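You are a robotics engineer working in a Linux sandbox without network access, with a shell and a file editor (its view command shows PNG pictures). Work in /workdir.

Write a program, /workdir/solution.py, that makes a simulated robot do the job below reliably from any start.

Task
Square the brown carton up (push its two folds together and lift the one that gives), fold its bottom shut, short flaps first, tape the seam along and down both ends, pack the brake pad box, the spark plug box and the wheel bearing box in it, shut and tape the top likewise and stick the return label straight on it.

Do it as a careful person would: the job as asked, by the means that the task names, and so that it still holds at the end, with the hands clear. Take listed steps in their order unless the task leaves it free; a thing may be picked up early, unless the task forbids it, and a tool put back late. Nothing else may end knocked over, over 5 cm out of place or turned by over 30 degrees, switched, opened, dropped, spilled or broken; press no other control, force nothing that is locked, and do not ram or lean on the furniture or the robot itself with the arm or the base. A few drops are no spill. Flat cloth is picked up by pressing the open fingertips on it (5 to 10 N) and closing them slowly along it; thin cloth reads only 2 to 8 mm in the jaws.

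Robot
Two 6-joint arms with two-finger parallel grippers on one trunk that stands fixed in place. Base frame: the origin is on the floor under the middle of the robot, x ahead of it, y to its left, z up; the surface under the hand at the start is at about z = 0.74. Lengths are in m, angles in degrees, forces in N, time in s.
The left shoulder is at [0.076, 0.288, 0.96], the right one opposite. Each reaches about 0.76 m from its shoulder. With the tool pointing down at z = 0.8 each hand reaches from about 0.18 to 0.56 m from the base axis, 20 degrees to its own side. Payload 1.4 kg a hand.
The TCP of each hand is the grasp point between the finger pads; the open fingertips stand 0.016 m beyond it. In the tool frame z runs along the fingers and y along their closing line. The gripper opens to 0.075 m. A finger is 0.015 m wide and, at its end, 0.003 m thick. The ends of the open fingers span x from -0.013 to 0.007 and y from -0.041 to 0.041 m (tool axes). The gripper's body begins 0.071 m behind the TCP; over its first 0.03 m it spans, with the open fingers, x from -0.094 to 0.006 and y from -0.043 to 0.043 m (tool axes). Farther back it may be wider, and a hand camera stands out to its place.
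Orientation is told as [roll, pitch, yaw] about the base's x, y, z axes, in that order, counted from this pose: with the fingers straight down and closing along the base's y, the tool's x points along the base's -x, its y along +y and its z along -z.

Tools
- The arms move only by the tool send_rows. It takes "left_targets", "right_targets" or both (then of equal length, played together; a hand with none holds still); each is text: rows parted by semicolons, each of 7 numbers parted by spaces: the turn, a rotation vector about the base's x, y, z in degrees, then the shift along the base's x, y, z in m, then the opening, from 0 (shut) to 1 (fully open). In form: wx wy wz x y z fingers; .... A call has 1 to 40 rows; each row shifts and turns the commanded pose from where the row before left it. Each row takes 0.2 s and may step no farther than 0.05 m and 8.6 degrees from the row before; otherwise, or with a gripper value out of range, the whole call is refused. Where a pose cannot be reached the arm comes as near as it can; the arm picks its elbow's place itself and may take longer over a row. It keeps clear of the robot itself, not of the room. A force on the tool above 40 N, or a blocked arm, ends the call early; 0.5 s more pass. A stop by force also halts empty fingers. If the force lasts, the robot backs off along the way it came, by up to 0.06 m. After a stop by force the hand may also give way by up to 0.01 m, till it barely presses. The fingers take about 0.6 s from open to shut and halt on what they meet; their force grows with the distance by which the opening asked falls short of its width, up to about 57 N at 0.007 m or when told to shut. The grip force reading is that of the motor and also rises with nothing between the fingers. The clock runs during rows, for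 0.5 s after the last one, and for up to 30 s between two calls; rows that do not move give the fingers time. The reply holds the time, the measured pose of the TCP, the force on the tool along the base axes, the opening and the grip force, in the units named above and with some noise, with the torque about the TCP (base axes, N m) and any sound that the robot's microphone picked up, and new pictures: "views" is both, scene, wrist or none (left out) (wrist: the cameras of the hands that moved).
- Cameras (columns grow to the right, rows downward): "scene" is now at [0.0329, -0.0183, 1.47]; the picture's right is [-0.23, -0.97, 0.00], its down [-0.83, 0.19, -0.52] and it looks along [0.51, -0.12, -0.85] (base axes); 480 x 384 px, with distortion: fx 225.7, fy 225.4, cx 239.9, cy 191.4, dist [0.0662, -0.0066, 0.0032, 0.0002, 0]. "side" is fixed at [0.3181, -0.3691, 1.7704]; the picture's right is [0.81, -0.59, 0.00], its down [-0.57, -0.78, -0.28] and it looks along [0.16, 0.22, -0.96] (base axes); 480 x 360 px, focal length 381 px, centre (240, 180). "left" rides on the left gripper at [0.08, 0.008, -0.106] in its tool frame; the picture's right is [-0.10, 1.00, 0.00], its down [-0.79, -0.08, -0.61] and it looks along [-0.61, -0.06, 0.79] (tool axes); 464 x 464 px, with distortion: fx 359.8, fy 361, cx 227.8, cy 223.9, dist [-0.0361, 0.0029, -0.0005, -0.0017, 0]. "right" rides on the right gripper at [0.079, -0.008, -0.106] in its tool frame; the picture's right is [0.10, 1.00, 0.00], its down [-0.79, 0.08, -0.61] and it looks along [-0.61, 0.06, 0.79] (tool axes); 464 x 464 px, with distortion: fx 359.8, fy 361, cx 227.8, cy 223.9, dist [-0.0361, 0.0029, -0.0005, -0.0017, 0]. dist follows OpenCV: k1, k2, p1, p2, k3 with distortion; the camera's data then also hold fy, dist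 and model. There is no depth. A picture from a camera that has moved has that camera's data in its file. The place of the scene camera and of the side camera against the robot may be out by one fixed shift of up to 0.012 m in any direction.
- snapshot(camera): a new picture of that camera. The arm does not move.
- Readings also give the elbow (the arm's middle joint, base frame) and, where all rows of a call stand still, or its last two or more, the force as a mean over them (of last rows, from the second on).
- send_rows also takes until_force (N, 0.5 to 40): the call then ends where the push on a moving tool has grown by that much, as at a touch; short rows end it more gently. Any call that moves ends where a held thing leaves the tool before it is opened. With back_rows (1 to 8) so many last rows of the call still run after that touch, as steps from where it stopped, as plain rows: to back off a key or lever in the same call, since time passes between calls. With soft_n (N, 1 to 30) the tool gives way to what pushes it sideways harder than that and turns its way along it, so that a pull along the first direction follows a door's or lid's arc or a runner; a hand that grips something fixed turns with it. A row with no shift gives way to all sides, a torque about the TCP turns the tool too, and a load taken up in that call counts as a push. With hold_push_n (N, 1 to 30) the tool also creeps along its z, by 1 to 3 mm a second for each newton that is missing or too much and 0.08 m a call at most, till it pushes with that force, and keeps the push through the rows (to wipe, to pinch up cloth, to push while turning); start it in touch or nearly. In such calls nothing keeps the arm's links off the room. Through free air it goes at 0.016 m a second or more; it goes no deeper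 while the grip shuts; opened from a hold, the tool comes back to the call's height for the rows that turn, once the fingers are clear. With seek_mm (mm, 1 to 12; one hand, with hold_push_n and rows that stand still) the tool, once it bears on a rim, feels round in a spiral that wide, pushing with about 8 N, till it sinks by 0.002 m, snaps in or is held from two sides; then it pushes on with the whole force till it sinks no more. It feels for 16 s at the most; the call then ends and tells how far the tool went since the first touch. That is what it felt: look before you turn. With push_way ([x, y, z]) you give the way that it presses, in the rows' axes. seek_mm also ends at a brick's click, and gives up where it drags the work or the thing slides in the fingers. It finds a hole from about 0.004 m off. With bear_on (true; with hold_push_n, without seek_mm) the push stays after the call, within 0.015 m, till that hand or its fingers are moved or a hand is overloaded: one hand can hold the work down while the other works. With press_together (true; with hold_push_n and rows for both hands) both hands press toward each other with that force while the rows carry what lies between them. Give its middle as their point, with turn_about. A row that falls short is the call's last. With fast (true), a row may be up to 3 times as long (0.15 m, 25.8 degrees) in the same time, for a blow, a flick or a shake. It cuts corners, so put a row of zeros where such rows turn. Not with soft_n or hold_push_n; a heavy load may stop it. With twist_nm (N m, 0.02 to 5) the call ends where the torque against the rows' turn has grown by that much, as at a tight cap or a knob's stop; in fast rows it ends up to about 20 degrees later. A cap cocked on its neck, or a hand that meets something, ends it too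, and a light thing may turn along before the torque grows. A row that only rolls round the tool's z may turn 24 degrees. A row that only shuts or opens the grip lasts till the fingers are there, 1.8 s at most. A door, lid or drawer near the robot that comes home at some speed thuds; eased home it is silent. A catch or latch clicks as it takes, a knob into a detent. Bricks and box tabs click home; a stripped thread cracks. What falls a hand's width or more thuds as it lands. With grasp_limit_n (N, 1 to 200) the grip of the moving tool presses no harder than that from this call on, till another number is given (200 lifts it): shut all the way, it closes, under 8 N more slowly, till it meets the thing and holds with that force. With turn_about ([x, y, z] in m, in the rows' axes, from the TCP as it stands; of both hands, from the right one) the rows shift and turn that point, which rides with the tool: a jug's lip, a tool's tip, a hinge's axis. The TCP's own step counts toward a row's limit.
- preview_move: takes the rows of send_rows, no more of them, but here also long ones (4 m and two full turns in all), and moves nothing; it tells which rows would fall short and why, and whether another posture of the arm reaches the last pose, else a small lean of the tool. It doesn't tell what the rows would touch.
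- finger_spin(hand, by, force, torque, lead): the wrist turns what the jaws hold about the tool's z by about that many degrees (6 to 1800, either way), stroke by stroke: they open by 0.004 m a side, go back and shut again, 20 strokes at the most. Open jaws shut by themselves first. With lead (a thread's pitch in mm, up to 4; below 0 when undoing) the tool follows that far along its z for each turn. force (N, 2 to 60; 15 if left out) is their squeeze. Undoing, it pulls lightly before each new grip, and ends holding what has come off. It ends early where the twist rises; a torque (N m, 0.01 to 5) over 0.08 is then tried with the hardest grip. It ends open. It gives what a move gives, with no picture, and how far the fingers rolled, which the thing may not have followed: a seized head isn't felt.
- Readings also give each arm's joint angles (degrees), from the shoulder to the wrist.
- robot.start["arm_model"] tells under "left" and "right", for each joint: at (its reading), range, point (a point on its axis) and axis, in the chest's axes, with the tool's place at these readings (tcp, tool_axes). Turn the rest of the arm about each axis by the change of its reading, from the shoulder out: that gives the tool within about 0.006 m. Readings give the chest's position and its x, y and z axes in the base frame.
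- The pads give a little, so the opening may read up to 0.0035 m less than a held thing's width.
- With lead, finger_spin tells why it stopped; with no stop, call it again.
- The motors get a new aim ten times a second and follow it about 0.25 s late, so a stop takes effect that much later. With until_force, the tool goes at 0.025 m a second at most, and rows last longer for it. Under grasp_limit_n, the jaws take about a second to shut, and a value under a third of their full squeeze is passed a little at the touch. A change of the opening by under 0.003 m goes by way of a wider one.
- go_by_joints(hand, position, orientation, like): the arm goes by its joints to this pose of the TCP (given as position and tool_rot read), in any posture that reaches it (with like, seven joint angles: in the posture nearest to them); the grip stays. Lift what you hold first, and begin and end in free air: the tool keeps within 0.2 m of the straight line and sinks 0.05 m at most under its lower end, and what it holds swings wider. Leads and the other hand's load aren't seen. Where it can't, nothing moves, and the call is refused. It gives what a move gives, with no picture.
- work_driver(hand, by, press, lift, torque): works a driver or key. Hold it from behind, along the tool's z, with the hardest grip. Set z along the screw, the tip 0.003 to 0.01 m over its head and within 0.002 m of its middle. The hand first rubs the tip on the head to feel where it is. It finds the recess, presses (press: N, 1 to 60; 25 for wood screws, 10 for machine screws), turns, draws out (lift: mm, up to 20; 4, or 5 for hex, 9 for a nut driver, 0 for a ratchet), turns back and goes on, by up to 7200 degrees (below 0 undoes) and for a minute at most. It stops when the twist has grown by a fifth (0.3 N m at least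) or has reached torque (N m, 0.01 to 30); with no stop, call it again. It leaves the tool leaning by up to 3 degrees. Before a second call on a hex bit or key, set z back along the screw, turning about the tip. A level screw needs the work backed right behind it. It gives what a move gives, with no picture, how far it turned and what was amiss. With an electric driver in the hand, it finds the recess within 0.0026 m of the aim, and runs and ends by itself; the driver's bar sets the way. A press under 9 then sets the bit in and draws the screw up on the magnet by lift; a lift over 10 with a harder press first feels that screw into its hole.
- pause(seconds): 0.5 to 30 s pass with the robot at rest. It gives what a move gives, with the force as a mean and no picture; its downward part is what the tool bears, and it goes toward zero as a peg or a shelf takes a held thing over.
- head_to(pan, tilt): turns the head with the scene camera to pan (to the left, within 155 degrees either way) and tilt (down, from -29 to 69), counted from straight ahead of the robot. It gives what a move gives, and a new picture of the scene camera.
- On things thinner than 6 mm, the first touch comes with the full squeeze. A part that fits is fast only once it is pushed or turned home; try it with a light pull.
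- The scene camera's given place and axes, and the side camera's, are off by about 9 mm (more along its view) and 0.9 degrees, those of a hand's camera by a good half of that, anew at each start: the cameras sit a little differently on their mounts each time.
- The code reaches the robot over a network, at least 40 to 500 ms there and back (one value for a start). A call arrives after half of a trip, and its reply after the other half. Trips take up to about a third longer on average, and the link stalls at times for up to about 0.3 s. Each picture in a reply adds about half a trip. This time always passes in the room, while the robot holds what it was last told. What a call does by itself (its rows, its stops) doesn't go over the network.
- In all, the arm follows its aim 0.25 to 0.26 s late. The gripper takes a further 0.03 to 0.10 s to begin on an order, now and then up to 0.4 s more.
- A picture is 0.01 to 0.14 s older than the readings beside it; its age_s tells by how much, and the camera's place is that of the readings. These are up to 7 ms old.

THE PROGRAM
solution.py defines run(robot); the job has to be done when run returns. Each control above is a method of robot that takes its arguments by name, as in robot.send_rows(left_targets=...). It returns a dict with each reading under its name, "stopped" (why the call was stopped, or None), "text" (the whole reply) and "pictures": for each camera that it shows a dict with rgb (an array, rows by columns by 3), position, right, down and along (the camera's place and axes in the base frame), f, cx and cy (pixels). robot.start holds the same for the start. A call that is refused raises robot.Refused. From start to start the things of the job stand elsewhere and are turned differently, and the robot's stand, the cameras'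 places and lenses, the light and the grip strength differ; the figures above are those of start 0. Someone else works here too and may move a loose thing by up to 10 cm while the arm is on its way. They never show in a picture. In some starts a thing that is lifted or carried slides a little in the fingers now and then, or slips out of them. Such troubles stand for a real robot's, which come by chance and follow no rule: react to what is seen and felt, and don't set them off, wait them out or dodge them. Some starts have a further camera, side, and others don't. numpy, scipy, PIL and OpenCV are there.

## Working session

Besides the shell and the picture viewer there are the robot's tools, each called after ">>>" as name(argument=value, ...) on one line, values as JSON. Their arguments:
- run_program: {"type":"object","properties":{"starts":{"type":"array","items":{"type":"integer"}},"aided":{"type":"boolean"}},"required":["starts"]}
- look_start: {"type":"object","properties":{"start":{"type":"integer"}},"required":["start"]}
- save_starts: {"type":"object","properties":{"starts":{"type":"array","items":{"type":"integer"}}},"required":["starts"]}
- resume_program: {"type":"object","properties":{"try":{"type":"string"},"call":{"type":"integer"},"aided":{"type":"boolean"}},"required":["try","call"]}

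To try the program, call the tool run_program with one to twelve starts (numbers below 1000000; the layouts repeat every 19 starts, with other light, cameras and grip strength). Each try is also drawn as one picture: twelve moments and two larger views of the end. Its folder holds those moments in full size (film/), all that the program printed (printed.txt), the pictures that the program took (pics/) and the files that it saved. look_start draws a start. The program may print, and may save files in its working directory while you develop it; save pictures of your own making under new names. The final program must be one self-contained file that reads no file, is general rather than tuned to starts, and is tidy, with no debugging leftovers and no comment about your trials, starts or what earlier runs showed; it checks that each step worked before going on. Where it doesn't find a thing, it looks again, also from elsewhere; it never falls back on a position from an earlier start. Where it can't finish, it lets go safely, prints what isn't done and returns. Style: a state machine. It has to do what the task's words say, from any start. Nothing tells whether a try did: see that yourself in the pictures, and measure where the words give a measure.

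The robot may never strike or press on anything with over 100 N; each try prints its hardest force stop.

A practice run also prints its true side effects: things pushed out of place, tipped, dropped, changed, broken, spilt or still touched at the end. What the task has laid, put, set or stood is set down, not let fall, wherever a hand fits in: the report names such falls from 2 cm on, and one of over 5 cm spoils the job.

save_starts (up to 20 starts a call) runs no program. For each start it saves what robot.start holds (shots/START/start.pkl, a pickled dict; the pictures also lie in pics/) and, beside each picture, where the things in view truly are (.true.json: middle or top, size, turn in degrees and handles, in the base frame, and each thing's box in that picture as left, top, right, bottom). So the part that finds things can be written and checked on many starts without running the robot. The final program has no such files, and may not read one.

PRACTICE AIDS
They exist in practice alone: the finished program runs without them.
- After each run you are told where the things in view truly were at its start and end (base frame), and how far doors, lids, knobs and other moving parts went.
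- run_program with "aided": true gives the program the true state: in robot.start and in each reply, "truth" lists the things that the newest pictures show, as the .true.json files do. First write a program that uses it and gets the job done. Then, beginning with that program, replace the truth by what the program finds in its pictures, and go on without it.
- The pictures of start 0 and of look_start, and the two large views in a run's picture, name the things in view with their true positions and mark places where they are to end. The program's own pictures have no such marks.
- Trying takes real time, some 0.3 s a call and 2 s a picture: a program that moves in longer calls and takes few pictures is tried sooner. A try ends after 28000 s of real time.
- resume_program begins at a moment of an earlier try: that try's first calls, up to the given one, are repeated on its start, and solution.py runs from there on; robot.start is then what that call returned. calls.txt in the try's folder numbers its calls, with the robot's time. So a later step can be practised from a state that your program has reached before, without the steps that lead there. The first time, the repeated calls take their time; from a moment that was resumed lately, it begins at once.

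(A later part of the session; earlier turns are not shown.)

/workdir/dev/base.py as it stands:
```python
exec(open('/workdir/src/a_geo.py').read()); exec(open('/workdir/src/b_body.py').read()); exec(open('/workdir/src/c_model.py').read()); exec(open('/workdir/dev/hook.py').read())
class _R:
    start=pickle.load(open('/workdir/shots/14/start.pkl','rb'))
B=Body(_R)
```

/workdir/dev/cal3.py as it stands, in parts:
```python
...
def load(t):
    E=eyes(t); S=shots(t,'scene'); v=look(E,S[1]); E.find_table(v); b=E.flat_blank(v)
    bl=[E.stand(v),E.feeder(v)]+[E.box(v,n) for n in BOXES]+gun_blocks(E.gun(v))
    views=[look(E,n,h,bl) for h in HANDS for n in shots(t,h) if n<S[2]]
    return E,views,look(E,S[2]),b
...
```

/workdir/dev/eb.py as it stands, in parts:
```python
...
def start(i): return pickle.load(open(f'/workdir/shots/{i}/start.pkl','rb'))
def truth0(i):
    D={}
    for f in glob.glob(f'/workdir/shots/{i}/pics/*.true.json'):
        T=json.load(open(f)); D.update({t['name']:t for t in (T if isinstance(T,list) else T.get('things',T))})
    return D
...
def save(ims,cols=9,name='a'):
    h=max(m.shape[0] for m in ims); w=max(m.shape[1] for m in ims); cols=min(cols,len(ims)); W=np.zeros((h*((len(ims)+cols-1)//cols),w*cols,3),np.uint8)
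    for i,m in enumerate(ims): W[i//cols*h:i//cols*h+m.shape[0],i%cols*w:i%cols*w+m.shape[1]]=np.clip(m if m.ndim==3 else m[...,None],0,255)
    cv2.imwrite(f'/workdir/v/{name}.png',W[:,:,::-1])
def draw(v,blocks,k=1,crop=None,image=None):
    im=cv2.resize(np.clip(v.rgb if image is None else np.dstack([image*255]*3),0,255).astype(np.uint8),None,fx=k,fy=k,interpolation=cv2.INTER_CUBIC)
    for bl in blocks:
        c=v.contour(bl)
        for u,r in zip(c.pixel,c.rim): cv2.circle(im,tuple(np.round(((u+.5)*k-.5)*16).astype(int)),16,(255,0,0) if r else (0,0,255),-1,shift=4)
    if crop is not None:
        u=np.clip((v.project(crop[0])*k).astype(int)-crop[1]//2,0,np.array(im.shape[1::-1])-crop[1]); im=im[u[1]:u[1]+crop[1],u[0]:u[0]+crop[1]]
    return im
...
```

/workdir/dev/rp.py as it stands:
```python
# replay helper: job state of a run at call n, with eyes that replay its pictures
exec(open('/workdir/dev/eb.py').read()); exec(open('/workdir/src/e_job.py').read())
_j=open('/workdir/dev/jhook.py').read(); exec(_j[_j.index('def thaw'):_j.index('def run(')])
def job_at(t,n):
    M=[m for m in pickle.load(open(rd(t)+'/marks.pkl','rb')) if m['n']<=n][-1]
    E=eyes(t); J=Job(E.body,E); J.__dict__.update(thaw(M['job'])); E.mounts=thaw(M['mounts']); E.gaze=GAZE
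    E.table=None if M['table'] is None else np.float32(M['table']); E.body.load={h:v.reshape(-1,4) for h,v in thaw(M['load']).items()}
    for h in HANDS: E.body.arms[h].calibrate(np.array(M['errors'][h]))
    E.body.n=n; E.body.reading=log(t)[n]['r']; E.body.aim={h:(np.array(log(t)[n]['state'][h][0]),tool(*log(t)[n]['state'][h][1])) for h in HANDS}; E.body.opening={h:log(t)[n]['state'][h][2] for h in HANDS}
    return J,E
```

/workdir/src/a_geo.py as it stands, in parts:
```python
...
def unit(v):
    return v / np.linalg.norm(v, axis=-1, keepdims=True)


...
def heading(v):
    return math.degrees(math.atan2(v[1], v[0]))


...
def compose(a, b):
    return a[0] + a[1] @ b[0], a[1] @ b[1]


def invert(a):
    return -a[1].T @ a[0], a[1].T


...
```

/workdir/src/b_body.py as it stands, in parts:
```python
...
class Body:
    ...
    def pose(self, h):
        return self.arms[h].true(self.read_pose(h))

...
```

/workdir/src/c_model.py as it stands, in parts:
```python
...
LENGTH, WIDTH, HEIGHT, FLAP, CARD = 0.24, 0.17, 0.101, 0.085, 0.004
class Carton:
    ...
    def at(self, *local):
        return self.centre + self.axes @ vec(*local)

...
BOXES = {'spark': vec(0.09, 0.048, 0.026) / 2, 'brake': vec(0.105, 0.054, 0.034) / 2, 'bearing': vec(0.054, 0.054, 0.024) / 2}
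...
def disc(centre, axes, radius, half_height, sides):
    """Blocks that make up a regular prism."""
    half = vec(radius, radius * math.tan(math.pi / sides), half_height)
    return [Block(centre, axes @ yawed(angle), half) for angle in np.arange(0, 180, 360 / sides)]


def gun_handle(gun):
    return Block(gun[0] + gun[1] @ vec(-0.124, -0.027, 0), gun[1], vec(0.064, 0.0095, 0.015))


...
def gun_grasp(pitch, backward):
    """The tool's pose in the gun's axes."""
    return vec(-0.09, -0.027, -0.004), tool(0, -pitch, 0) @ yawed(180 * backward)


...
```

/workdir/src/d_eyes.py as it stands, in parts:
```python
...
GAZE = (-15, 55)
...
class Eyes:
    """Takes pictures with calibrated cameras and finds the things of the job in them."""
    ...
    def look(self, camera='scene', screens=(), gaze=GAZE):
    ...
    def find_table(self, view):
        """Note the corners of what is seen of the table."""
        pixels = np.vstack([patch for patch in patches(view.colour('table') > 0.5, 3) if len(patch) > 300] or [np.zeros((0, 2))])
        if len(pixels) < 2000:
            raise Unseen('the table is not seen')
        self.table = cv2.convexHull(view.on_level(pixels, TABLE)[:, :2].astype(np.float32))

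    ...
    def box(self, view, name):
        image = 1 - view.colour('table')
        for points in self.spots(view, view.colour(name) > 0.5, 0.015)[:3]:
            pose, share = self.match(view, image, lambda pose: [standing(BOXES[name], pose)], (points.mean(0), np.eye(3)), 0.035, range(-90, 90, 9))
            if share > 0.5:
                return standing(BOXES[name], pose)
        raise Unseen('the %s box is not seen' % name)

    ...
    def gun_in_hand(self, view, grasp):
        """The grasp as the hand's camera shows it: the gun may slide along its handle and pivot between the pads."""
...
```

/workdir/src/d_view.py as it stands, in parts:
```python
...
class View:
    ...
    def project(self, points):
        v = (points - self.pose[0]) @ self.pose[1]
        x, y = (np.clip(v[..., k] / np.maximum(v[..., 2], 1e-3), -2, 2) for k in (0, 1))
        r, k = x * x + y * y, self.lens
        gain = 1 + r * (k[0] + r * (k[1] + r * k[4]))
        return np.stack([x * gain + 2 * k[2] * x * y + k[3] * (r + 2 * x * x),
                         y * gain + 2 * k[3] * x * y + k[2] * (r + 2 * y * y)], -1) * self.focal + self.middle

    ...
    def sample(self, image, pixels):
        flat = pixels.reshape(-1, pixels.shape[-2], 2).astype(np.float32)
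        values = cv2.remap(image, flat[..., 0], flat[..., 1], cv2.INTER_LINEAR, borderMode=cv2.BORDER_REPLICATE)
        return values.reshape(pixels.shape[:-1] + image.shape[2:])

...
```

```bash
cd /workdir; cat dev/dry2.py | head -70; python3 - <<'E'
import json
L=json.load(open('/workdir/dev/layouts.json'))
print(type(L), list(L.items())[0] if isinstance(L,dict) else L[0])
E
```

```text
import sys,pickle,os,glob,numpy as np
os.makedirs('/tmp/dry',exist_ok=True); src=open('/workdir/solution.py').read(); os.chdir('/tmp/dry')
G={}; exec(compile(src,'solution.py','exec'),G); tool,turn,R2rpy,Arm=[G[k] for k in('tool','turn','R2rpy','Arm')]
if os.environ.get('STIFF'): Arm.STIFFNESS=Arm.STIFFNESS*1e6
class Fake:
    class Refused(Exception): pass
    def __init__(s,a):
        if len(a)==1: s.start=pickle.load(open(f'/workdir/shots/{a[0]}/start.pkl','rb'))
        else:
            L=pickle.load(open(glob.glob(f'/workdir/runs/{a[0]}_*/log.pkl')[0],'rb')); e=[e for e in L if e['n']==int(a[1])][0]; s.start=dict(e['r'],pictures={})
        s.k={h:Arm(G['ARM'][h],np.array([0,0,.96])) for h in G['ARM']}; s.r=dict(s.start); s.n=int(a[1]) if len(a)>1 else 0
        s.c={h:(np.array(s.r[h+'_position']),tool(*s.r[h+'_tool_rot'])) for h in s.k}
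        if 'STATE' in G: s.c={h:(np.array(G['STATE'][h][0]),tool(*G['STATE'][h][1])) for h in s.k}
        s.r={k:v for k,v in s.r.items() if 'reach' not in k}
        s.things={n:G['Block'](np.array(t['centre']),G['yawed'](t['yaw']),np.array(t['size'])/2) for n,t in G.get('DRYTRUTH',{}).items() if 'size' in t and (n.endswith('box') or 'feeder' in n or 'gun' in n)}
    def out(s,cam=None):
        s.n+=1
        for h in s.k: s.r[h+'_position']=list(s.c[h][0]); s.r[h+'_tool_rot']=list(R2rpy(s.c[h][1]))
        s.r['left_opening']=float(os.environ.get('LW',0.052)); s.r['right_opening']=0.02
        s.r['pictures']={cam:dict(rgb=np.zeros((8,8,3),np.uint8))} if cam else {}; s.r['stopped']=None; s.r['text']=''
        return dict(s.r)
    def send_rows(s,**k):
        for h in s.k:
            if h+'_targets' in k:
                bad=[]; hit={}
                for i,row in enumerate(k[h+'_targets'].split(';')):
                    x=np.array(row.split(),float); s.c[h]=(s.c[h][0]+x[3:6],turn(x[:3])@s.c[h][1]); m=s.k[h].room(*s.c[h])
                    if m<0: bad.append((round(float(m),1),i,np.degrees(s.k[h].angles(*s.c[h])[0]).round()))
                    if s.things and os.environ.get('STIFF'):
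                        cs,rs=s.k[h].spheres(s.k[h].angles(*s.c[h])[0],G['hand_spheres'](x[6]))
                        for nm,bl in s.things.items():
                            g=(G['distance_to'](cs,bl)-rs).min()
                            if g<min(0.004,hit.get(nm,1)): hit[nm]=round(float(g),3)
                if hit: print(s.n+1,h,'NEAR',hit)
                if bad: print(s.n+1,h,s.c[h][0].round(3),'BAD',len(bad),min(bad,key=lambda b:b[0]))
        return s.out()
    def snapshot(s,camera): return s.out(camera)
    def go_by_joints(s,hand,position,orientation,like=None): s.c[hand]=(np.array(position),tool(*orientation)); return s.out()
    def pause(s,seconds): return s.out()
    def head_to(s,pan,tilt): return s.out('scene')
if len(sys.argv)==2:
    import json; G['DRYTRUTH']={'red tape gun':dict(centre=[0.484,-0.52,0.769],yaw=10)}
    for f in glob.glob(f'/workdir/shots/{sys.argv[1]}/pics/*.true.json'):
        T=json.load(open(f)); G['DRYTRUTH'].update({t['name']:t for t in (T if isinstance(T,list) else T.get('things',T))})
G['run'](Fake(sys.argv[1:]))
<class 'dict'> ('0', {'stand': {'centre': [0.902, -0.341, 0.872], 'yaw': -2}, 'gun': {'centre': [0.484, -0.681, 0.769], 'yaw': 10.0}, 'table': [[1.013241932739015, -0.9289520369237341], [0.9802865246427015, -0.11115707320627338], [0.9729220131528333, 0.05420818316284054], [0.9679062822949842, 0.0968374623591029], [0.470726803888078, 0.24815940993371838], [0.4478237191331342, 0.2515314980084025], [0.3370155254495099, 0.2542267902428233], [0.33369703685164004, 0.2541975392633998], [0.3303949693334058, 0.25416779654565685], [0.32710923348784, 0.25413753228727215], [0.3238396803033307, 0.25410676138940685], [0.32058627997755557, 0.25407549875322216], [0.3173488536965802, 0.2540437443787181], [0.3141273716580823, 0.2540115131670558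], [0.31092168485044985, 0.2539788051182353], [0.3077317038667157, 0.2539456202322566], [0.30455736910223513, 0.2539119734102809], [0.298255131591554, 0.25384330885949963], [0.2951270500314191, 0.2538082911306941], [0.2920142272603467, 0.2537728412682139], [0.27896984015821963, 0.2506867660814845], [0.2721700826775983, 0.24769692259374493], [0.2676851907861188, 0.24182520943227642], [0.26694612299322634, 0.2388994707399928], [0.26620717440962344, 0.23597222703042858], [0.26546843444227725, 0.2330434634024226], [0.26481832658171206, 0.2064757360750758], [0.2643429795396283, 0.15524681048932903], [0.26473651920675784, 0.1057214601570689], [0.2740248302113965, -0.5171815143292822], [0.275005505431886, -0.5657580481236852], [0.2794339815270856, -0.6354083405202307], [0.2822130480897382, -0.64095741373953], [0.2850055554997876, -0.646529911584226], [0.3430241206777051, -0.7078853235906042], [0.35775183235525637, -0.7216411219304479], [0.3616790333878949, -0.7242652760213293], [0.36562757288336306, -0.7269023643201269], [0.36959759985327273, -0.729552327222196], [0.8367439964902357, -0.9567109928792394], [0.8447242835652784, -0.9563538418477453], [0.852761671890016, -0.9559899554913915], [0.8608565786969617, -0.9556193338101782], [0.8690096000325636, -0.9552417979901708], [0.8772212723386243, -0.95485722882208], [0.8854920128476576, -0.9544656859105505], [0.8938224772107557, -0.9540669904416479], [0.9022130826604322, -0.9536610828107275], [0.9106644252431348, -0.9532479034131445], [0.9191770414006666, -0.9528272734349645], [0.9277515271794752, -0.9523992524808325], [0.9363883594167188, -0.9519636021321691], [0.9450881937634901, -0.9515203223889745], [0.9538515666615919, -0.9510693536466039], [0.9626790145528272, -0.950610517091123], [0.9715711930882887, -0.9501438127225317], [0.9805286387097791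, -0.9496691213315405], [0.9895519474637464, -0.9491863237088598], [0.998641775001283, -0.9486953006452001], [1.0077987173688367, -0.9481960521405615], [1.0091594318044141, -0.9433927522366918], [1.010520265449281, -0.9385843263333715], [1.011881099094148, -0.9337707148259557]]})
```

```bash
cd /workdir; sed -n 1,215p src/d_eyes.py
```

```text
# ---------------------------------------------------------------- finding things

GAZE = (-15, 55)
FINGER_ENDS = np.array([(0.0052, side * 0.0392, TIP) for side in (1, -1)])
JOINT_DOUBT, JOINT_PLAY = np.radians((0.7, 0.8, 0.8, 1.5, 1.5, 3.0)), np.radians([0.25] * 6)
HAND_CAMERA_DOUBT, HEAD_CAMERA_DOUBT = (0.005, 0.005, 0.01, 0.5, 0.5, 0.5), (0.008, 0.008, 0.012, 0.8, 0.8, 0.8)


class Unseen(Trouble):
    """A thing was not found in the pictures."""


def offset_pose(x):
    return x[:3], turn(x[3:])


def patches(mask, opening=1):
    """The pixels (column, row) of each patch in a mask, the largest patch first."""
    mask = cv2.morphologyEx(mask.astype(np.uint8), cv2.MORPH_OPEN, np.ones((opening,) * 2, np.uint8))
    count, labels, stats, _ = cv2.connectedComponentsWithStats(mask)
    return [np.argwhere(labels == n)[:, ::-1].astype(float) for n in 1 + np.argsort(-stats[1:, 4])[:12]]


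def moved_blank(blank, x):
    middle = blank_block(blank).centre * (1, 1, 0)
    return Blank(middle + vec(x[0], x[1], 0) + yawed(x[2]) @ (blank.fold - middle), yawed(x[2]) @ blank.axes, blank.angle + sum(x[3:]))


class Eyes:
    """Takes pictures with calibrated cameras and finds the things of the job in them."""

    def __init__(self, body):
        self.body, self.gaze, self.table = body, None, None
        self.mounts = {camera: np.zeros(6) for camera in ('scene', *HANDS)}

    def look(self, camera='scene', screens=(), gaze=GAZE):
        body = self.body
        if camera == 'scene' and gaze != self.gaze:
            body.call('head_to', pan=gaze[0], tilt=gaze[1])
            self.gaze = gaze
        view = View(body.call('snapshot', camera=camera)['pictures'][camera])
        view.camera, view.given = camera, view.pose
        if camera in HANDS:
            view.angles = body.arms[camera].angles(*body.read_pose(camera))[0]
            view.drive = np.tanh((body.arms[camera].angles(*body.aim[camera])[0] - body.arms[camera].errors - view.angles) / 0.005)
            view.given = compose(invert(body.read_pose(camera)), view.pose)
        self.mount(view, self.mounts[camera], body.arms[camera].errors if camera in HANDS else None)
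        for h in HANDS:
            cover = np.vstack([hand_spheres(body.width(h) / 0.075), body.load[h][:0 if h == camera else None]])
            centres, radii = body.arms[h].spheres(body.arms[h].angles(*body.pose(h))[0], cover)
            spheres = np.c_[centres, radii + 0.003]
            view.spheres = np.vstack([view.spheres, spheres[np.linalg.norm(centres - view.pose[0], axis=1) > radii + 0.065]])
        view.screens = [FIXTURES[1], *screens]
        return view

    def mount(self, view, offset, errors=None):
        """Set a view's pose for this offset of its camera and these errors of its arm's joints."""
        view.pose = compose(view.given, offset_pose(offset))
        if errors is not None:
            view.pose = compose(self.body.arms[view.camera].chain(view.angles + errors)[:2], view.pose)

    def aims(self, h, targets, distance, blocks, opening=1.0):
        """Free tool poses with which the hand's camera has one of the targets that far away, above its fingers."""
        R = np.repeat(leanings(range(0, 76, 15), range(-180, 180, 30), range(-180, 180, 30)), len(targets), 0)
        sight = R @ unit(vec(-0.45, 0, 0.9))
        p = np.tile(targets, (len(R) // len(targets), 1)) - distance * sight - R @ vec(0.08, 0, -0.106)
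        free = self.body.worth(h, p[:, None], R[:, None], [blocks], opening, margin=0.03, touching=False) > 0.7
        return p[free], R[free], sight[free]

    def calibration_poses(self, h, blank, blocks, count=8):
        """Poses that show two or more corners of the flat carton and differ much in each joint."""
        block = blank_block(blank)
        corners = block.centre + (np.array([(i, j, 0) for i in (1, -1) for j in (1, -1)]) * block.half) @ block.axes.T
        p, R, sight = self.aims(h, np.vstack([block.centre, (corners + 2 * block.centre) / 3]), 0.39, blocks)
        seen = np.einsum('nij,nci->ncj', R @ turn(-38 * Y), corners - (p + R @ vec(0.08, 0, -0.106))[:, None])
        down, across = -seen[..., 0] / seen[..., 2], seen[..., 1] / seen[..., 2]
        good = (((np.abs(across) < 0.54) & (down > -0.54) & (down < 0.2)).sum(1) >= 2) & (sight[:, 2] < -0.6)
        q = self.body.arms[h].angles(p, R)[0]
        good &= (q[:, 1] > -0.4) & (np.abs(q[:, 0]) < 1.35)
        p, R, q = p[good], R[good], q[good] * (2, 1.5, 1.5, 1, 1, 0.6)
        apart, chosen = np.linalg.norm(q - q.mean(0), axis=1), []
        for _ in range(min(count, len(q))):
            chosen.append(np.argmax(apart))
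            apart = np.minimum(apart if len(chosen) > 1 else np.inf, np.linalg.norm(q - q[chosen[-1]], axis=1))
        return [(p[k], R[k], 1.0) for k in sorted(chosen, key=lambda k: q[k, 5])]

    def place_view(self, view, plates, spread, reaches):
        """Move a view's camera till the flat carton fits. Returns the offset of the camera, and the share that fits."""
        pose = view.pose

        def build(x):
            view.pose = compose(pose, offset_pose(x))
            return plates

        x, share = fit(view, view.colour('card'), build, spread, reaches, 1.0)
        build(x)
        return x, share

    def calibrate(self, views, scene, blank):
        """Find the errors of the joints and of the cameras' mounts from views of the flat carton.

        Each arm has six numbers for its camera, six for its joints' errors and six for their play.
        """
        plates = blank_plates(blank)
        views = [view for view in views if self.place_view(view, plates, [0.015] * 3 + [3] * 3, (70, 45, 25, 12, 6, 3))[1] > 0.6]
        edges, ends = [view.edges(view.colour('card'), plates, 3)[0] for view in views], []
        for h in HANDS:
            own = [view for view in views if view.camera == h]
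            if len(own) < 5:
                raise Unseen('the %s camera does not see the flat carton' % h)
            self.mount(own[0], self.mounts[h], np.zeros(6))
            ends += [(own[0], k, fingertip(own, pixel)) for k, pixel in enumerate(own[0].project(self.finger_ends(own[0], np.zeros(6))))]
        spread = np.r_[0.02, 0.02, 2, 0.5, 2 * [*HAND_CAMERA_DOUBT, *JOINT_DOUBT, *JOINT_PLAY]]

        def residuals(x):
            parts, errors = dict(zip(HANDS, x[4:].reshape(2, 3, 6))), {}
            for view in views:
                offset, error, play = parts[view.camera]
                errors[view] = error + play * view.drive
                self.mount(view, offset, errors[view])
            plates = blank_plates(moved_blank(blank, x[:4]))
            return np.concatenate([softened(view.misses(plates, found), 8) for view, found in zip(views, edges)] + [x / spread]
                                  + [(view.project(self.finger_ends(view, errors[view])[k]) - pixel) / 1.5 for view, k, pixel in ends if pixel is not None])

        x = least_squares(residuals, 0 * spread, x_scale=spread, max_nfev=15, ftol=1e-3).x
        for h, (offset, error, _) in zip(HANDS, x[4:].reshape(2, 3, 6)):
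            self.mounts[h] = offset
            self.body.calibrate(h, error)
        self.mount(scene, np.zeros(6))
        self.mounts['scene'], share = self.place_view(scene, blank_plates(moved_blank(blank, x[:4])), HEAD_CAMERA_DOUBT, (10, 5, 2))
        print('   calibrated', len(views), round(share, 2), (8 * residuals(x)[:-48].std()).round(1), sum(e[2] is None for e in ends), x[:4].round(3), *[str((self.mounts[h] * [1e3, 1e3, 1e3, 1, 1, 1]).round(1)) for h in self.mounts], *[np.degrees(self.body.arms[h].errors).round(1) for h in HANDS])  # DEV
        if share < 0.6:
            raise Unseen('the cameras do not agree')

    def finger_ends(self, view, errors):
        p, R = self.body.arms[view.camera].chain(view.angles + errors)[:2]
        return p + FINGER_ENDS @ R.T

    # ------------------------------------------------------------ things on the table

    def find_table(self, view):
        """Note the corners of what is seen of the table."""
        pixels = np.vstack([patch for patch in patches(view.colour('table') > 0.5, 3) if len(patch) > 300] or [np.zeros((0, 2))])
        if len(pixels) < 2000:
            raise Unseen('the table is not seen')
        self.table = cv2.convexHull(view.on_level(pixels, TABLE)[:, :2].astype(np.float32))

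    def within_table(self, points):
        """How far inside the table's edge each point lies."""
        return np.array([cv2.pointPolygonTest(self.table, (float(x), float(y)), True) for x, y in np.reshape(points, (-1, 3))[:, :2]])

    def spots(self, view, mask, height, opening=1):
        """The patches of a mask that lie on the table, as points at that height above it."""
        found = [view.on_level(patch, TABLE + height) for patch in patches(mask & ~view.hidden(), opening)]
        return [points for points in found if self.within_table(points.mean(0))[0] > -0.03]

    def match(self, view, image, blocks_at, pose, reach, turns, slack=0.0015):
        """The pose near a given one at which some blocks cover a patch in the image, and how well they do."""
        worth, x = view.search(image, lambda x: blocks_at(nudged(pose, x)), reach, turns)
        pose, scale = nudged(pose, x), view.focal[0] / np.linalg.norm(pose[0] - view.pose[0])
        x, share = fit(view, image, lambda x: blocks_at(nudged(pose, x)), (0.01, 0.01, 8),
                       [max(2, scale * k) for k in (0.012, 0.006, 0.003)], max(0.8, slack * scale))
        return nudged(pose, x), share

    def stand(self, view):
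        image = view.colour('white')
        for points in self.spots(view, image > 0.5, 0.13, 3):
            if len(points) > 400:
                pose, share = self.match(view, image, lambda pose: [sheet_on(standing(STAND, pose))], (points.mean(0), np.eye(3)), 0.12, range(-20, 21, 5), 0.006)
                if share > 0.4:
                    return standing(STAND, pose)
        raise Unseen('the leaflet is not seen')

    def feeder(self, view):
        """The feeder is the dark thing on the table; the label on it tells its pose."""
        image = cv2.morphologyEx(view.colour('white'), cv2.MORPH_CLOSE, np.ones((3, 3)))
        for points in self.spots(view, cv2.dilate(view.colour('dark'), np.ones((3, 3))) > 0.5, 0.06, 3):
            if len(points) > 60 and self.within_table(points.mean(0))[0] > 0.03:
                pose, share = self.match(view, image, lambda pose: [label_on(standing(FEEDER, pose))], (points.mean(0), np.eye(3)), 0.05, range(-70, 71, 7))
                if share > 0.5:
                    return standing(FEEDER, pose)
        raise Unseen('the label feeder is not seen')

    def gun(self, view):
        """The tape gun, lying on either side."""
        image, found = view.colour('red'), []
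        for points in self.spots(view, image > 0.5, 0.04, 2)[:2]:
            for axes in (np.eye(3), turn(180 * X)):
                found.append(self.match(view, image, gun_red_parts, (points.mean(0) * (1, 1, 0) + (TABLE + 0.029) * Z, axes), 0.15, range(0, 360, 6)))
        gun, share = max(found, key=lambda match: match[1], default=(None, 0))
        if share < 0.7:
            raise Unseen('the tape gun is not seen')
        return gun

    def box(self, view, name):
        image = 1 - view.colour('table')
        for points in self.spots(view, view.colour(name) > 0.5, 0.015)[:3]:
            pose, share = self.match(view, image, lambda pose: [standing(BOXES[name], pose)], (points.mean(0), np.eye(3)), 0.035, range(-90, 90, 9))
            if share > 0.5:
                return standing(BOXES[name], pose)
        raise Unseen('the %s box is not seen' % name)

    def flat_blank(self, view):
        """The flat carton, wherever it lies. The slots between its flaps tell left from right."""
        image = view.colour('card') * (1 - view.colour('tape'))
        for points in self.spots(view, image > 0.9, 0, 3)[:1]:
            blank_at = lambda pose: Blank((pose[0] + pose[1][:, 0] * (LENGTH + WIDTH) / 2) * (1, 1, 0) + TABLE * Z, pose[1], 0.0)
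            pose, share = self.match(view, image, lambda pose: blank_plates(blank_at(pose)), (points.mean(0), np.eye(3)), 0.08, range(0, 180, 6), 0.006)
            blanks = [blank_at((pose[0], yawed(half_turn) @ pose[1])) for half_turn in (0, 180)]
            slots = np.array([[(-WIDTH + dx, side * y, 0.008) for side in (1, -1) for y in np.linspace(0.065, 0.125, 8)] for dx in (-0.004, 0, 0.004)])
            if share > 0.5:
                return min(blanks, key=lambda blank: view.sample(view.rgb[..., 0], view.project(blank.fold + slots @ blank.axes.T)).min(0).mean())
        raise Unseen('the flat carton is not seen')
```

```bash
cd /workdir; python3 - <<'E'
import json,numpy as np
L=json.load(open('/workdir/dev/layouts.json'))
for k,v in L.items():
    T=np.array(v['table']); T=T[np.abs(T[:,1])<0.7]
    print(k,'edge %.3f'%T[:,0].min(),'stand',v['stand']['centre'][:2],v['stand']['yaw'],'gun',v['gun']['centre'][:2],v['gun']['yaw'],{a:b['centre'][:2] for a,b in v.items() if a not in('table','stand','gun')})
E
python3 - <<'E'
exec(open('/workdir/dev/eb.py').read())
for i in range(19):
    T=truth0(i); print(i,*['%s %s %.0f'%(n.split()[0][:5],np.round(t['centre'][:2],2),t['yaw']) for n,t in T.items() if n.endswith('box') or 'feeder' in n],sep=' | ')
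E
```

```text
0 edge 0.264 stand [0.902, -0.341] -2 gun [0.484, -0.681] 10.0 {}
0 | brake [ 0.38 -0.04] -60 | spark [0.5  0.13] -38 | wheel [0.38 0.08] 166 | label [ 0.61 -0.01] -90
1 | brake [0.35 0.08] -105 | spark [0.36 0.25] 142 | wheel [0.49 0.28] -176 | label [0.56 0.14] -90
2 | brake [0.27 0.16] -53 | spark [ 0.36 -0.  ] -14 | wheel [0.38 0.14] -52 | label [0.51 0.1 ] -87
3 | brake [0.41 0.03] -8 | spark [0.35 0.13] 139 | wheel [0.5  0.19] 81 | label [0.61 0.04] -90
4 | brake [0.25 0.17] 168 | spark [0.25 0.04] 7 | wheel [0.39 0.3 ] -56 | label [0.41 0.14] -119
5 | brake [0.39 0.07] -92 | spark [0.41 0.23] 169 | wheel [0.52 0.21] 134 | label [0.5  0.08] -105
6 | brake [0.33 0.24] -91 | spark [0.46 0.07] 173 | wheel [0.47 0.17] 96
7 | brake [0.33 0.08] -160 | spark [ 0.41 -0.05] -172 | wheel [0.52 0.17] -165 | label [ 0.6  -0.02] -103
8 | brake [0.36 0.3 ] 61 | spark [0.49 0.1 ] 81 | wheel [0.5  0.35] -76 | label [0.64 0.17] -84
9 | brake [0.36 0.22] 103 | spark [0.48 0.17] -20 | wheel [0.5  0.33] 87 | label [0.65 0.16] -75
10 | brake [ 0.34 -0.05] -113 | spark [0.4  0.08] -110 | wheel [0.5  0.22] 98
11 | brake [0.2 0.1] -157 | spark [0.35 0.1 ] -60 | wheel [0.34 0.21] 74 | label [0.52 0.13] -94
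12 | brake [0.25 0.2 ] -88 | spark [0.28 0.03] 32 | wheel [0.39 0.2 ] 152 | label [0.51 0.09] -90
13 | brake [0.4  0.04] -98 | spark [0.55 0.03] 85 | wheel [0.52 0.18] 89
14 | brake [0.32 0.27] -93 | spark [0.36 0.12] -65 | wheel [0.55 0.32] 61 | label [0.61 0.19] -90
15 | brake [0.54 0.19] 5 | spark [0.42 0.07] -63 | wheel [0.33 0.06] -83 | label [0.56 0.07] -103
16 | brake [0.26 0.13] -100 | spark [0.35 0.1 ] -76 | wheel [0.3  0.26] 106 | label [0.42 0.26] -91
17 | brake [0.38 0.12] -165 | spark [0.53 0.11] -162 | wheel [0.53 0.22] -80
18 | brake [0.4  0.04] 2 | spark [0.51 0.12] -89 | wheel [0.5  0.22] 119 | label [0.62 0.14] -93Traceback (most recent call last):
  File "<stdin>", line 5, in <module>
TypeError: 'NoneType' object is not subscriptable
```

```bash
cd /workdir; python3 - <<'E'
import json,numpy as np
exec(open('/workdir/dev/eb.py').read())
L=json.load(open('/workdir/dev/layouts.json'))
for k,v in L.items():
    T=np.array(v['table']); T=T[np.abs(T[:,1])<0.7]; t=truth0(int(k)); f=lambda n:[(np.round(x['centre'][:2],2).tolist(),round(x['yaw'])) for m,x in t.items() if n in m][:1]
    print(k,'edge %.3f'%T[:,0].min(),'stand',f('leaflet'),'gun',f('gun'))
E
cat dev/dry.py | head -5; ls shots | tr '\n' ' '
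```

```text
0 edge 0.264 stand [] gun []
1 edge 0.201 stand [] gun []
2 edge 0.175 stand [([0.69, -0.22], -92)] gun []
3 edge 0.254 stand [] gun [([0.48, -0.63], 10)]
4 edge 0.175 stand [] gun []
5 edge 0.268 stand [] gun []
6 edge 0.251 stand [] gun []
7 edge 0.259 stand [] gun [([0.48, -0.56], -15)]
8 edge 0.265 stand [] gun []
9 edge 0.258 stand [] gun []
10 edge 0.256 stand [] gun []
11 edge 0.126 stand [([0.65, -0.28], -88)] gun []
12 edge 0.180 stand [] gun []
13 edge 0.302 stand [] gun []
14 edge 0.262 stand [] gun []
15 edge 0.262 stand [] gun []
16 edge 0.168 stand [([0.69, -0.13], -100)] gun []
17 edge 0.311 stand [] gun []
18 edge 0.304 stand [] gun []
import sys,pickle,os,numpy as np
os.makedirs('/tmp/dry',exist_ok=True); src=open('/workdir/solution.py').read(); os.chdir('/tmp/dry')
G={}; exec(src,G); Kin,rv,R2rpy,rpy2R,ARM=[G[k] for k in('Kin','rv','R2rpy','rpy2R','ARM')]
G['Bot'].show=lambda s,h:None
class Fake:
0 1 10 11 12 13 14 15 16 17 18 2 3 4 5 6 7 8 9 
```

```bash
cd /workdir; python3 - <<'E'
import json,numpy as np
L=json.load(open('/workdir/dev/layouts.json'))
for k,v in L.items():
    T=np.array(v['table']); T=T[np.abs(T[:,1])<0.7]
    print(k,'edge %.3f'%T[:,0].min(),'stand',v['stand'] and (v['stand']['centre'][:2],v['stand']['yaw']),'gun',v['gun'] and (v['gun']['centre'][:2],v['gun']['yaw']))
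E
```

```text
0 edge 0.264 stand ([0.902, -0.341], -2) gun ([0.484, -0.681], 10.0)
1 edge 0.201 stand None gun None
2 edge 0.175 stand ([0.69, -0.224], -2.0) gun ([0.495, -0.648], -8.0)
3 edge 0.254 stand ([0.849, -0.3], 1) gun ([0.484, -0.631], 10.0)
4 edge 0.175 stand None gun ([0.395, -0.55], -2.0)
5 edge 0.268 stand None gun None
6 edge 0.251 stand None gun None
7 edge 0.259 stand ([0.874, -0.254], 4) gun ([0.484, -0.561], -15.0)
8 edge 0.265 stand ([0.832, -0.044], -2) gun None
9 edge 0.258 stand None gun None
10 edge 0.256 stand ([0.85, -0.203], 11) gun None
11 edge 0.126 stand ([0.646, -0.281], 2.0) gun ([0.338, -0.494], 15.0)
12 edge 0.180 stand ([0.765, -0.229], 9) gun None
13 edge 0.302 stand ([0.816, -0.293], 11) gun ([0.507, -0.579], 11.0)
14 edge 0.262 stand None gun ([0.512, -0.55], 30.0)
15 edge 0.262 stand None gun None
16 edge 0.168 stand ([0.687, -0.126], -10.0) gun ([0.494, -0.519], 14.0)
17 edge 0.311 stand ([0.876, -0.187], 2) gun None
18 edge 0.304 stand None gun None
```

```bash
cd /workdir; cat > dev/lay2.py <<'E'
exec(open('/workdir/dev/rp.py').read())
out={}
for i in range(19):
    S=start(i)
    class R: start=S
    class Bd(Body):
        def call(s,name,**k): return S
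    B=Bd(R); E=Eyes(B); E.gaze=GAZE; v=E.look(); E.find_table(v); D={'table':E.table.tolist()}; T=truth0(i)
    vs=[v]+([E.look('side') ] if 0 else [])
    for n,f in dict(stand=E.stand,feeder=E.feeder,gun=E.gun,blank=E.flat_blank,**{b:(lambda v,b=b:E.box(v,b)) for b in BOXES}).items():
        try: x=f(v); D[n]=(x[0].tolist(),heading(x[1][:,0]))
        except Unseen: D[n]=None
    for n,tn in (('spark','spark plug box'),('brake','brake pad box'),('bearing','wheel bearing box'),('feeder','label feeder')):
        if tn in T: D[n]=(list(T[tn]['centre']),T[tn]['yaw']+(90 if n=='feeder' else 0))
    out[i]=D; print(i,*['%s %s'%(n[:5],D[n] and '%.2f %.2f %.0f'%(*D[n][0][:2],D[n][1])) for n in ('stand','feeder','gun','blank')],sep=' | ')
json.dump(out,open('/workdir/dev/layouts2.json','w'))
E
python3 dev/lay2.py
```

```text
0 | stand 0.89 -0.35 -2 | feede 0.61 -0.01 0 | gun None | blank 0.52 -0.17 73
1 | stand None | feede 0.56 0.14 0 | gun None | blank 0.37 -0.03 96
2 | stand 0.71 -0.23 8 | feede 0.51 0.10 3 | gun None | blank 0.44 -0.13 87
3 | stand 0.86 -0.29 1 | feede 0.61 0.04 0 | gun None | blank 0.46 -0.08 90
4 | stand None | feede 0.41 0.14 -29 | gun None | blank 0.32 -0.03 118
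5 | stand None | feede 0.51 0.08 -15 | gun None | blank 0.46 -0.07 91
6 | stand None | feede 0.62 0.16 -0 | gun None | blank 0.46 -0.07 90
7 | stand 0.90 -0.27 1 | feede 0.60 -0.02 -13 | gun 0.55 -0.63 -7 | blank 0.32 -0.25 -180
8 | stand 0.83 -0.03 -2 | feede 0.64 0.17 6 | gun None | blank 0.48 -0.33 -85
9 | stand None | feede 0.65 0.17 15 | gun None | blank 0.33 0.08 109
10 | stand 0.88 -0.20 11 | feede 0.70 0.09 19 | gun None | blank 0.58 -0.11 69
11 | stand None | feede 0.52 0.13 -4 | gun 0.38 -0.45 -144 | blank 0.38 0.02 92
12 | stand 0.76 -0.20 21 | feede 0.51 0.09 0 | gun None | blank 0.35 -0.04 86
13 | stand 0.82 -0.29 14 | feede 0.68 0.11 -16 | gun None | blank 0.49 -0.06 81
14 | stand None | feede 0.61 0.19 0 | gun None | blank 0.45 0.06 90
15 | stand None | feede 0.56 0.07 -13 | gun None | blank None
16 | stand None | feede 0.42 0.26 -1 | gun None | blank 0.31 -0.01 92
17 | stand 0.87 -0.20 2 | feede 0.67 0.17 -11 | gun None | blank 0.61 -0.37 -64
18 | stand None | feede 0.62 0.14 -3 | gun None | blank 0.47 -0.10 96
```

```bash
cd /workdir; python3 - <<'E'
exec(open('dev/rp.py').read())
J,E=job_at('088',334); K=J.carton; top=HEIGHT/2+CARD
for n,cam,sg in ((334,'right',-1),(332,'left',1),(330,'scene',1)):
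    v=look(E,n,cam); 
    P=np.array([[K.at(sg*(LENGTH/2+CARD),y,top-z) for y in np.arange(-0.06,0.061,0.015)] for z in (0.015,0.03,0.045,0.06,0.075)])
    d=unit(P[1,4]-v.pose[0]); print(cam,'incidence',np.degrees(np.arccos(abs(d@K.axes[:,0]))).round())
    u=v.project(P.reshape(-1,3)); rgb=np.stack([v.sample(cv2.GaussianBlur(v.rgb[...,k].astype(np.float32),(0,0),1.5),u) for k in range(3)],-1).reshape(5,-1,3)
    print((100*(rgb[...,0]-rgb[...,2])/rgb.sum(-1)).round().astype(int)); print(rgb[1,[0,4]].round())
E
```

```text
right incidence 73.0
[[18 19 20 22 21 22 20 19 19]
 [19 20 20 20 20 21 20 19 18]
 [20 20 19 19 19 20 20 19 18]
 [19 20 19 20 21 20 18 18 18]
 [20 19 19 18 18 18 18 18 18]]
[[90. 72. 49.]
 [94. 74. 50.]]
left incidence 24.0
[[18 18 18 18 17 18 18 19 20]
 [18 18 18 18 18 18 18 19 20]
 [18 18 18 18 19 18 18 20 20]
 [18 18 18 18 18 19 19 19 21]
 [18 18 18 18 18 19 19 20 20]]
[[49. 43. 28.]
 [43. 38. 24.]]
scene incidence 65.0
[[19 18 20 24 30 29 19 17 17]
 [20 19 20 21 25 23 20 20 20]
 [19 19 19 19 20 19 19 20 21]
 [18 18 19 19 19 19 19 20 20]
 [18 19 19 18 19 19 19 20 20]]
[[72. 59. 39.]
 [86. 65. 39.]]
```

```bash
cd /workdir; python3 - <<'E'
exec(open('dev/rp.py').read())
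ims=[]
for n in (206,254,276,324,361,409):
    J,E=job_at('088',n); v=look(E,n,'right'); g=gun_grasp(20,True)
    try: g=E.gun_in_hand(v,g)
    except Unseen: pass
    gun=compose(E.body.pose('right'),invert(g))
    ims.append(cv2.resize(draw(v,[gun_handle(gun)]+disc(*gun,0.0525,0.0245,24)),None,fx=.7,fy=.7))
save(ims,3)
E
```

```text
   in hand [0.0023 0.0036 3.7498] 0.87Traceback (most recent call last):
  File "<stdin>", line 8, in <module>
  File "<string>", line 23, in draw
  File "<string>", line 83, in contour
AttributeError: 'numpy.ndarray' object has no attribute 'centre'
```

View /workdir/v/a.png

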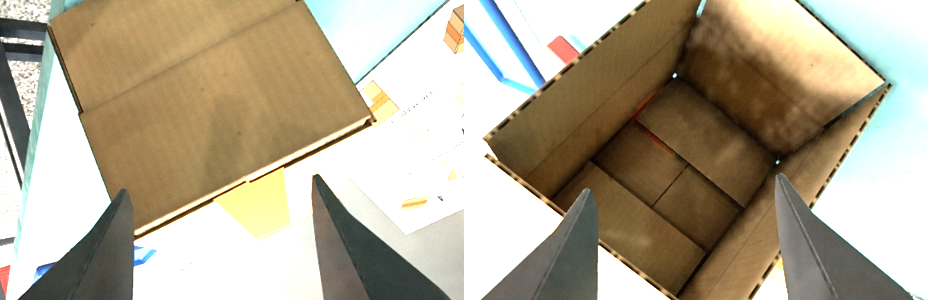

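```bash
cd /workdir; python3 - <<'E'
exec(open('dev/rp.py').read())
ims=[]
for n in (206,254,276,324,361,409):
    J,E=job_at('088',n); v=look(E,n,'right'); g=gun_grasp(20,True)
    try: g=E.gun_in_hand(v,g)
    except Unseen: pass
    gun=compose(E.body.pose('right'),invert(g))
    ims.append(cv2.resize(draw(v,[[gun_handle(gun)]+disc(*gun,0.0525,0.0245,24)]),None,fx=.7,fy=.7,interpolation=cv2.INTER_AREA))
save(ims,3)
E
```

```text
   in hand [0.0023 0.0036 3.7498] 0.87
   in hand [-0.0129  0.     -3.4724] 0.06
   in hand [0.0027 0.0007 0.7333] 0.82
   in hand [0.0021 0.0006 1.2273] 0.79
   in hand [0.0014 0.0004 4.3784] 0.82
   in hand [0.0017 0.0002 4.0241] 0.61
```

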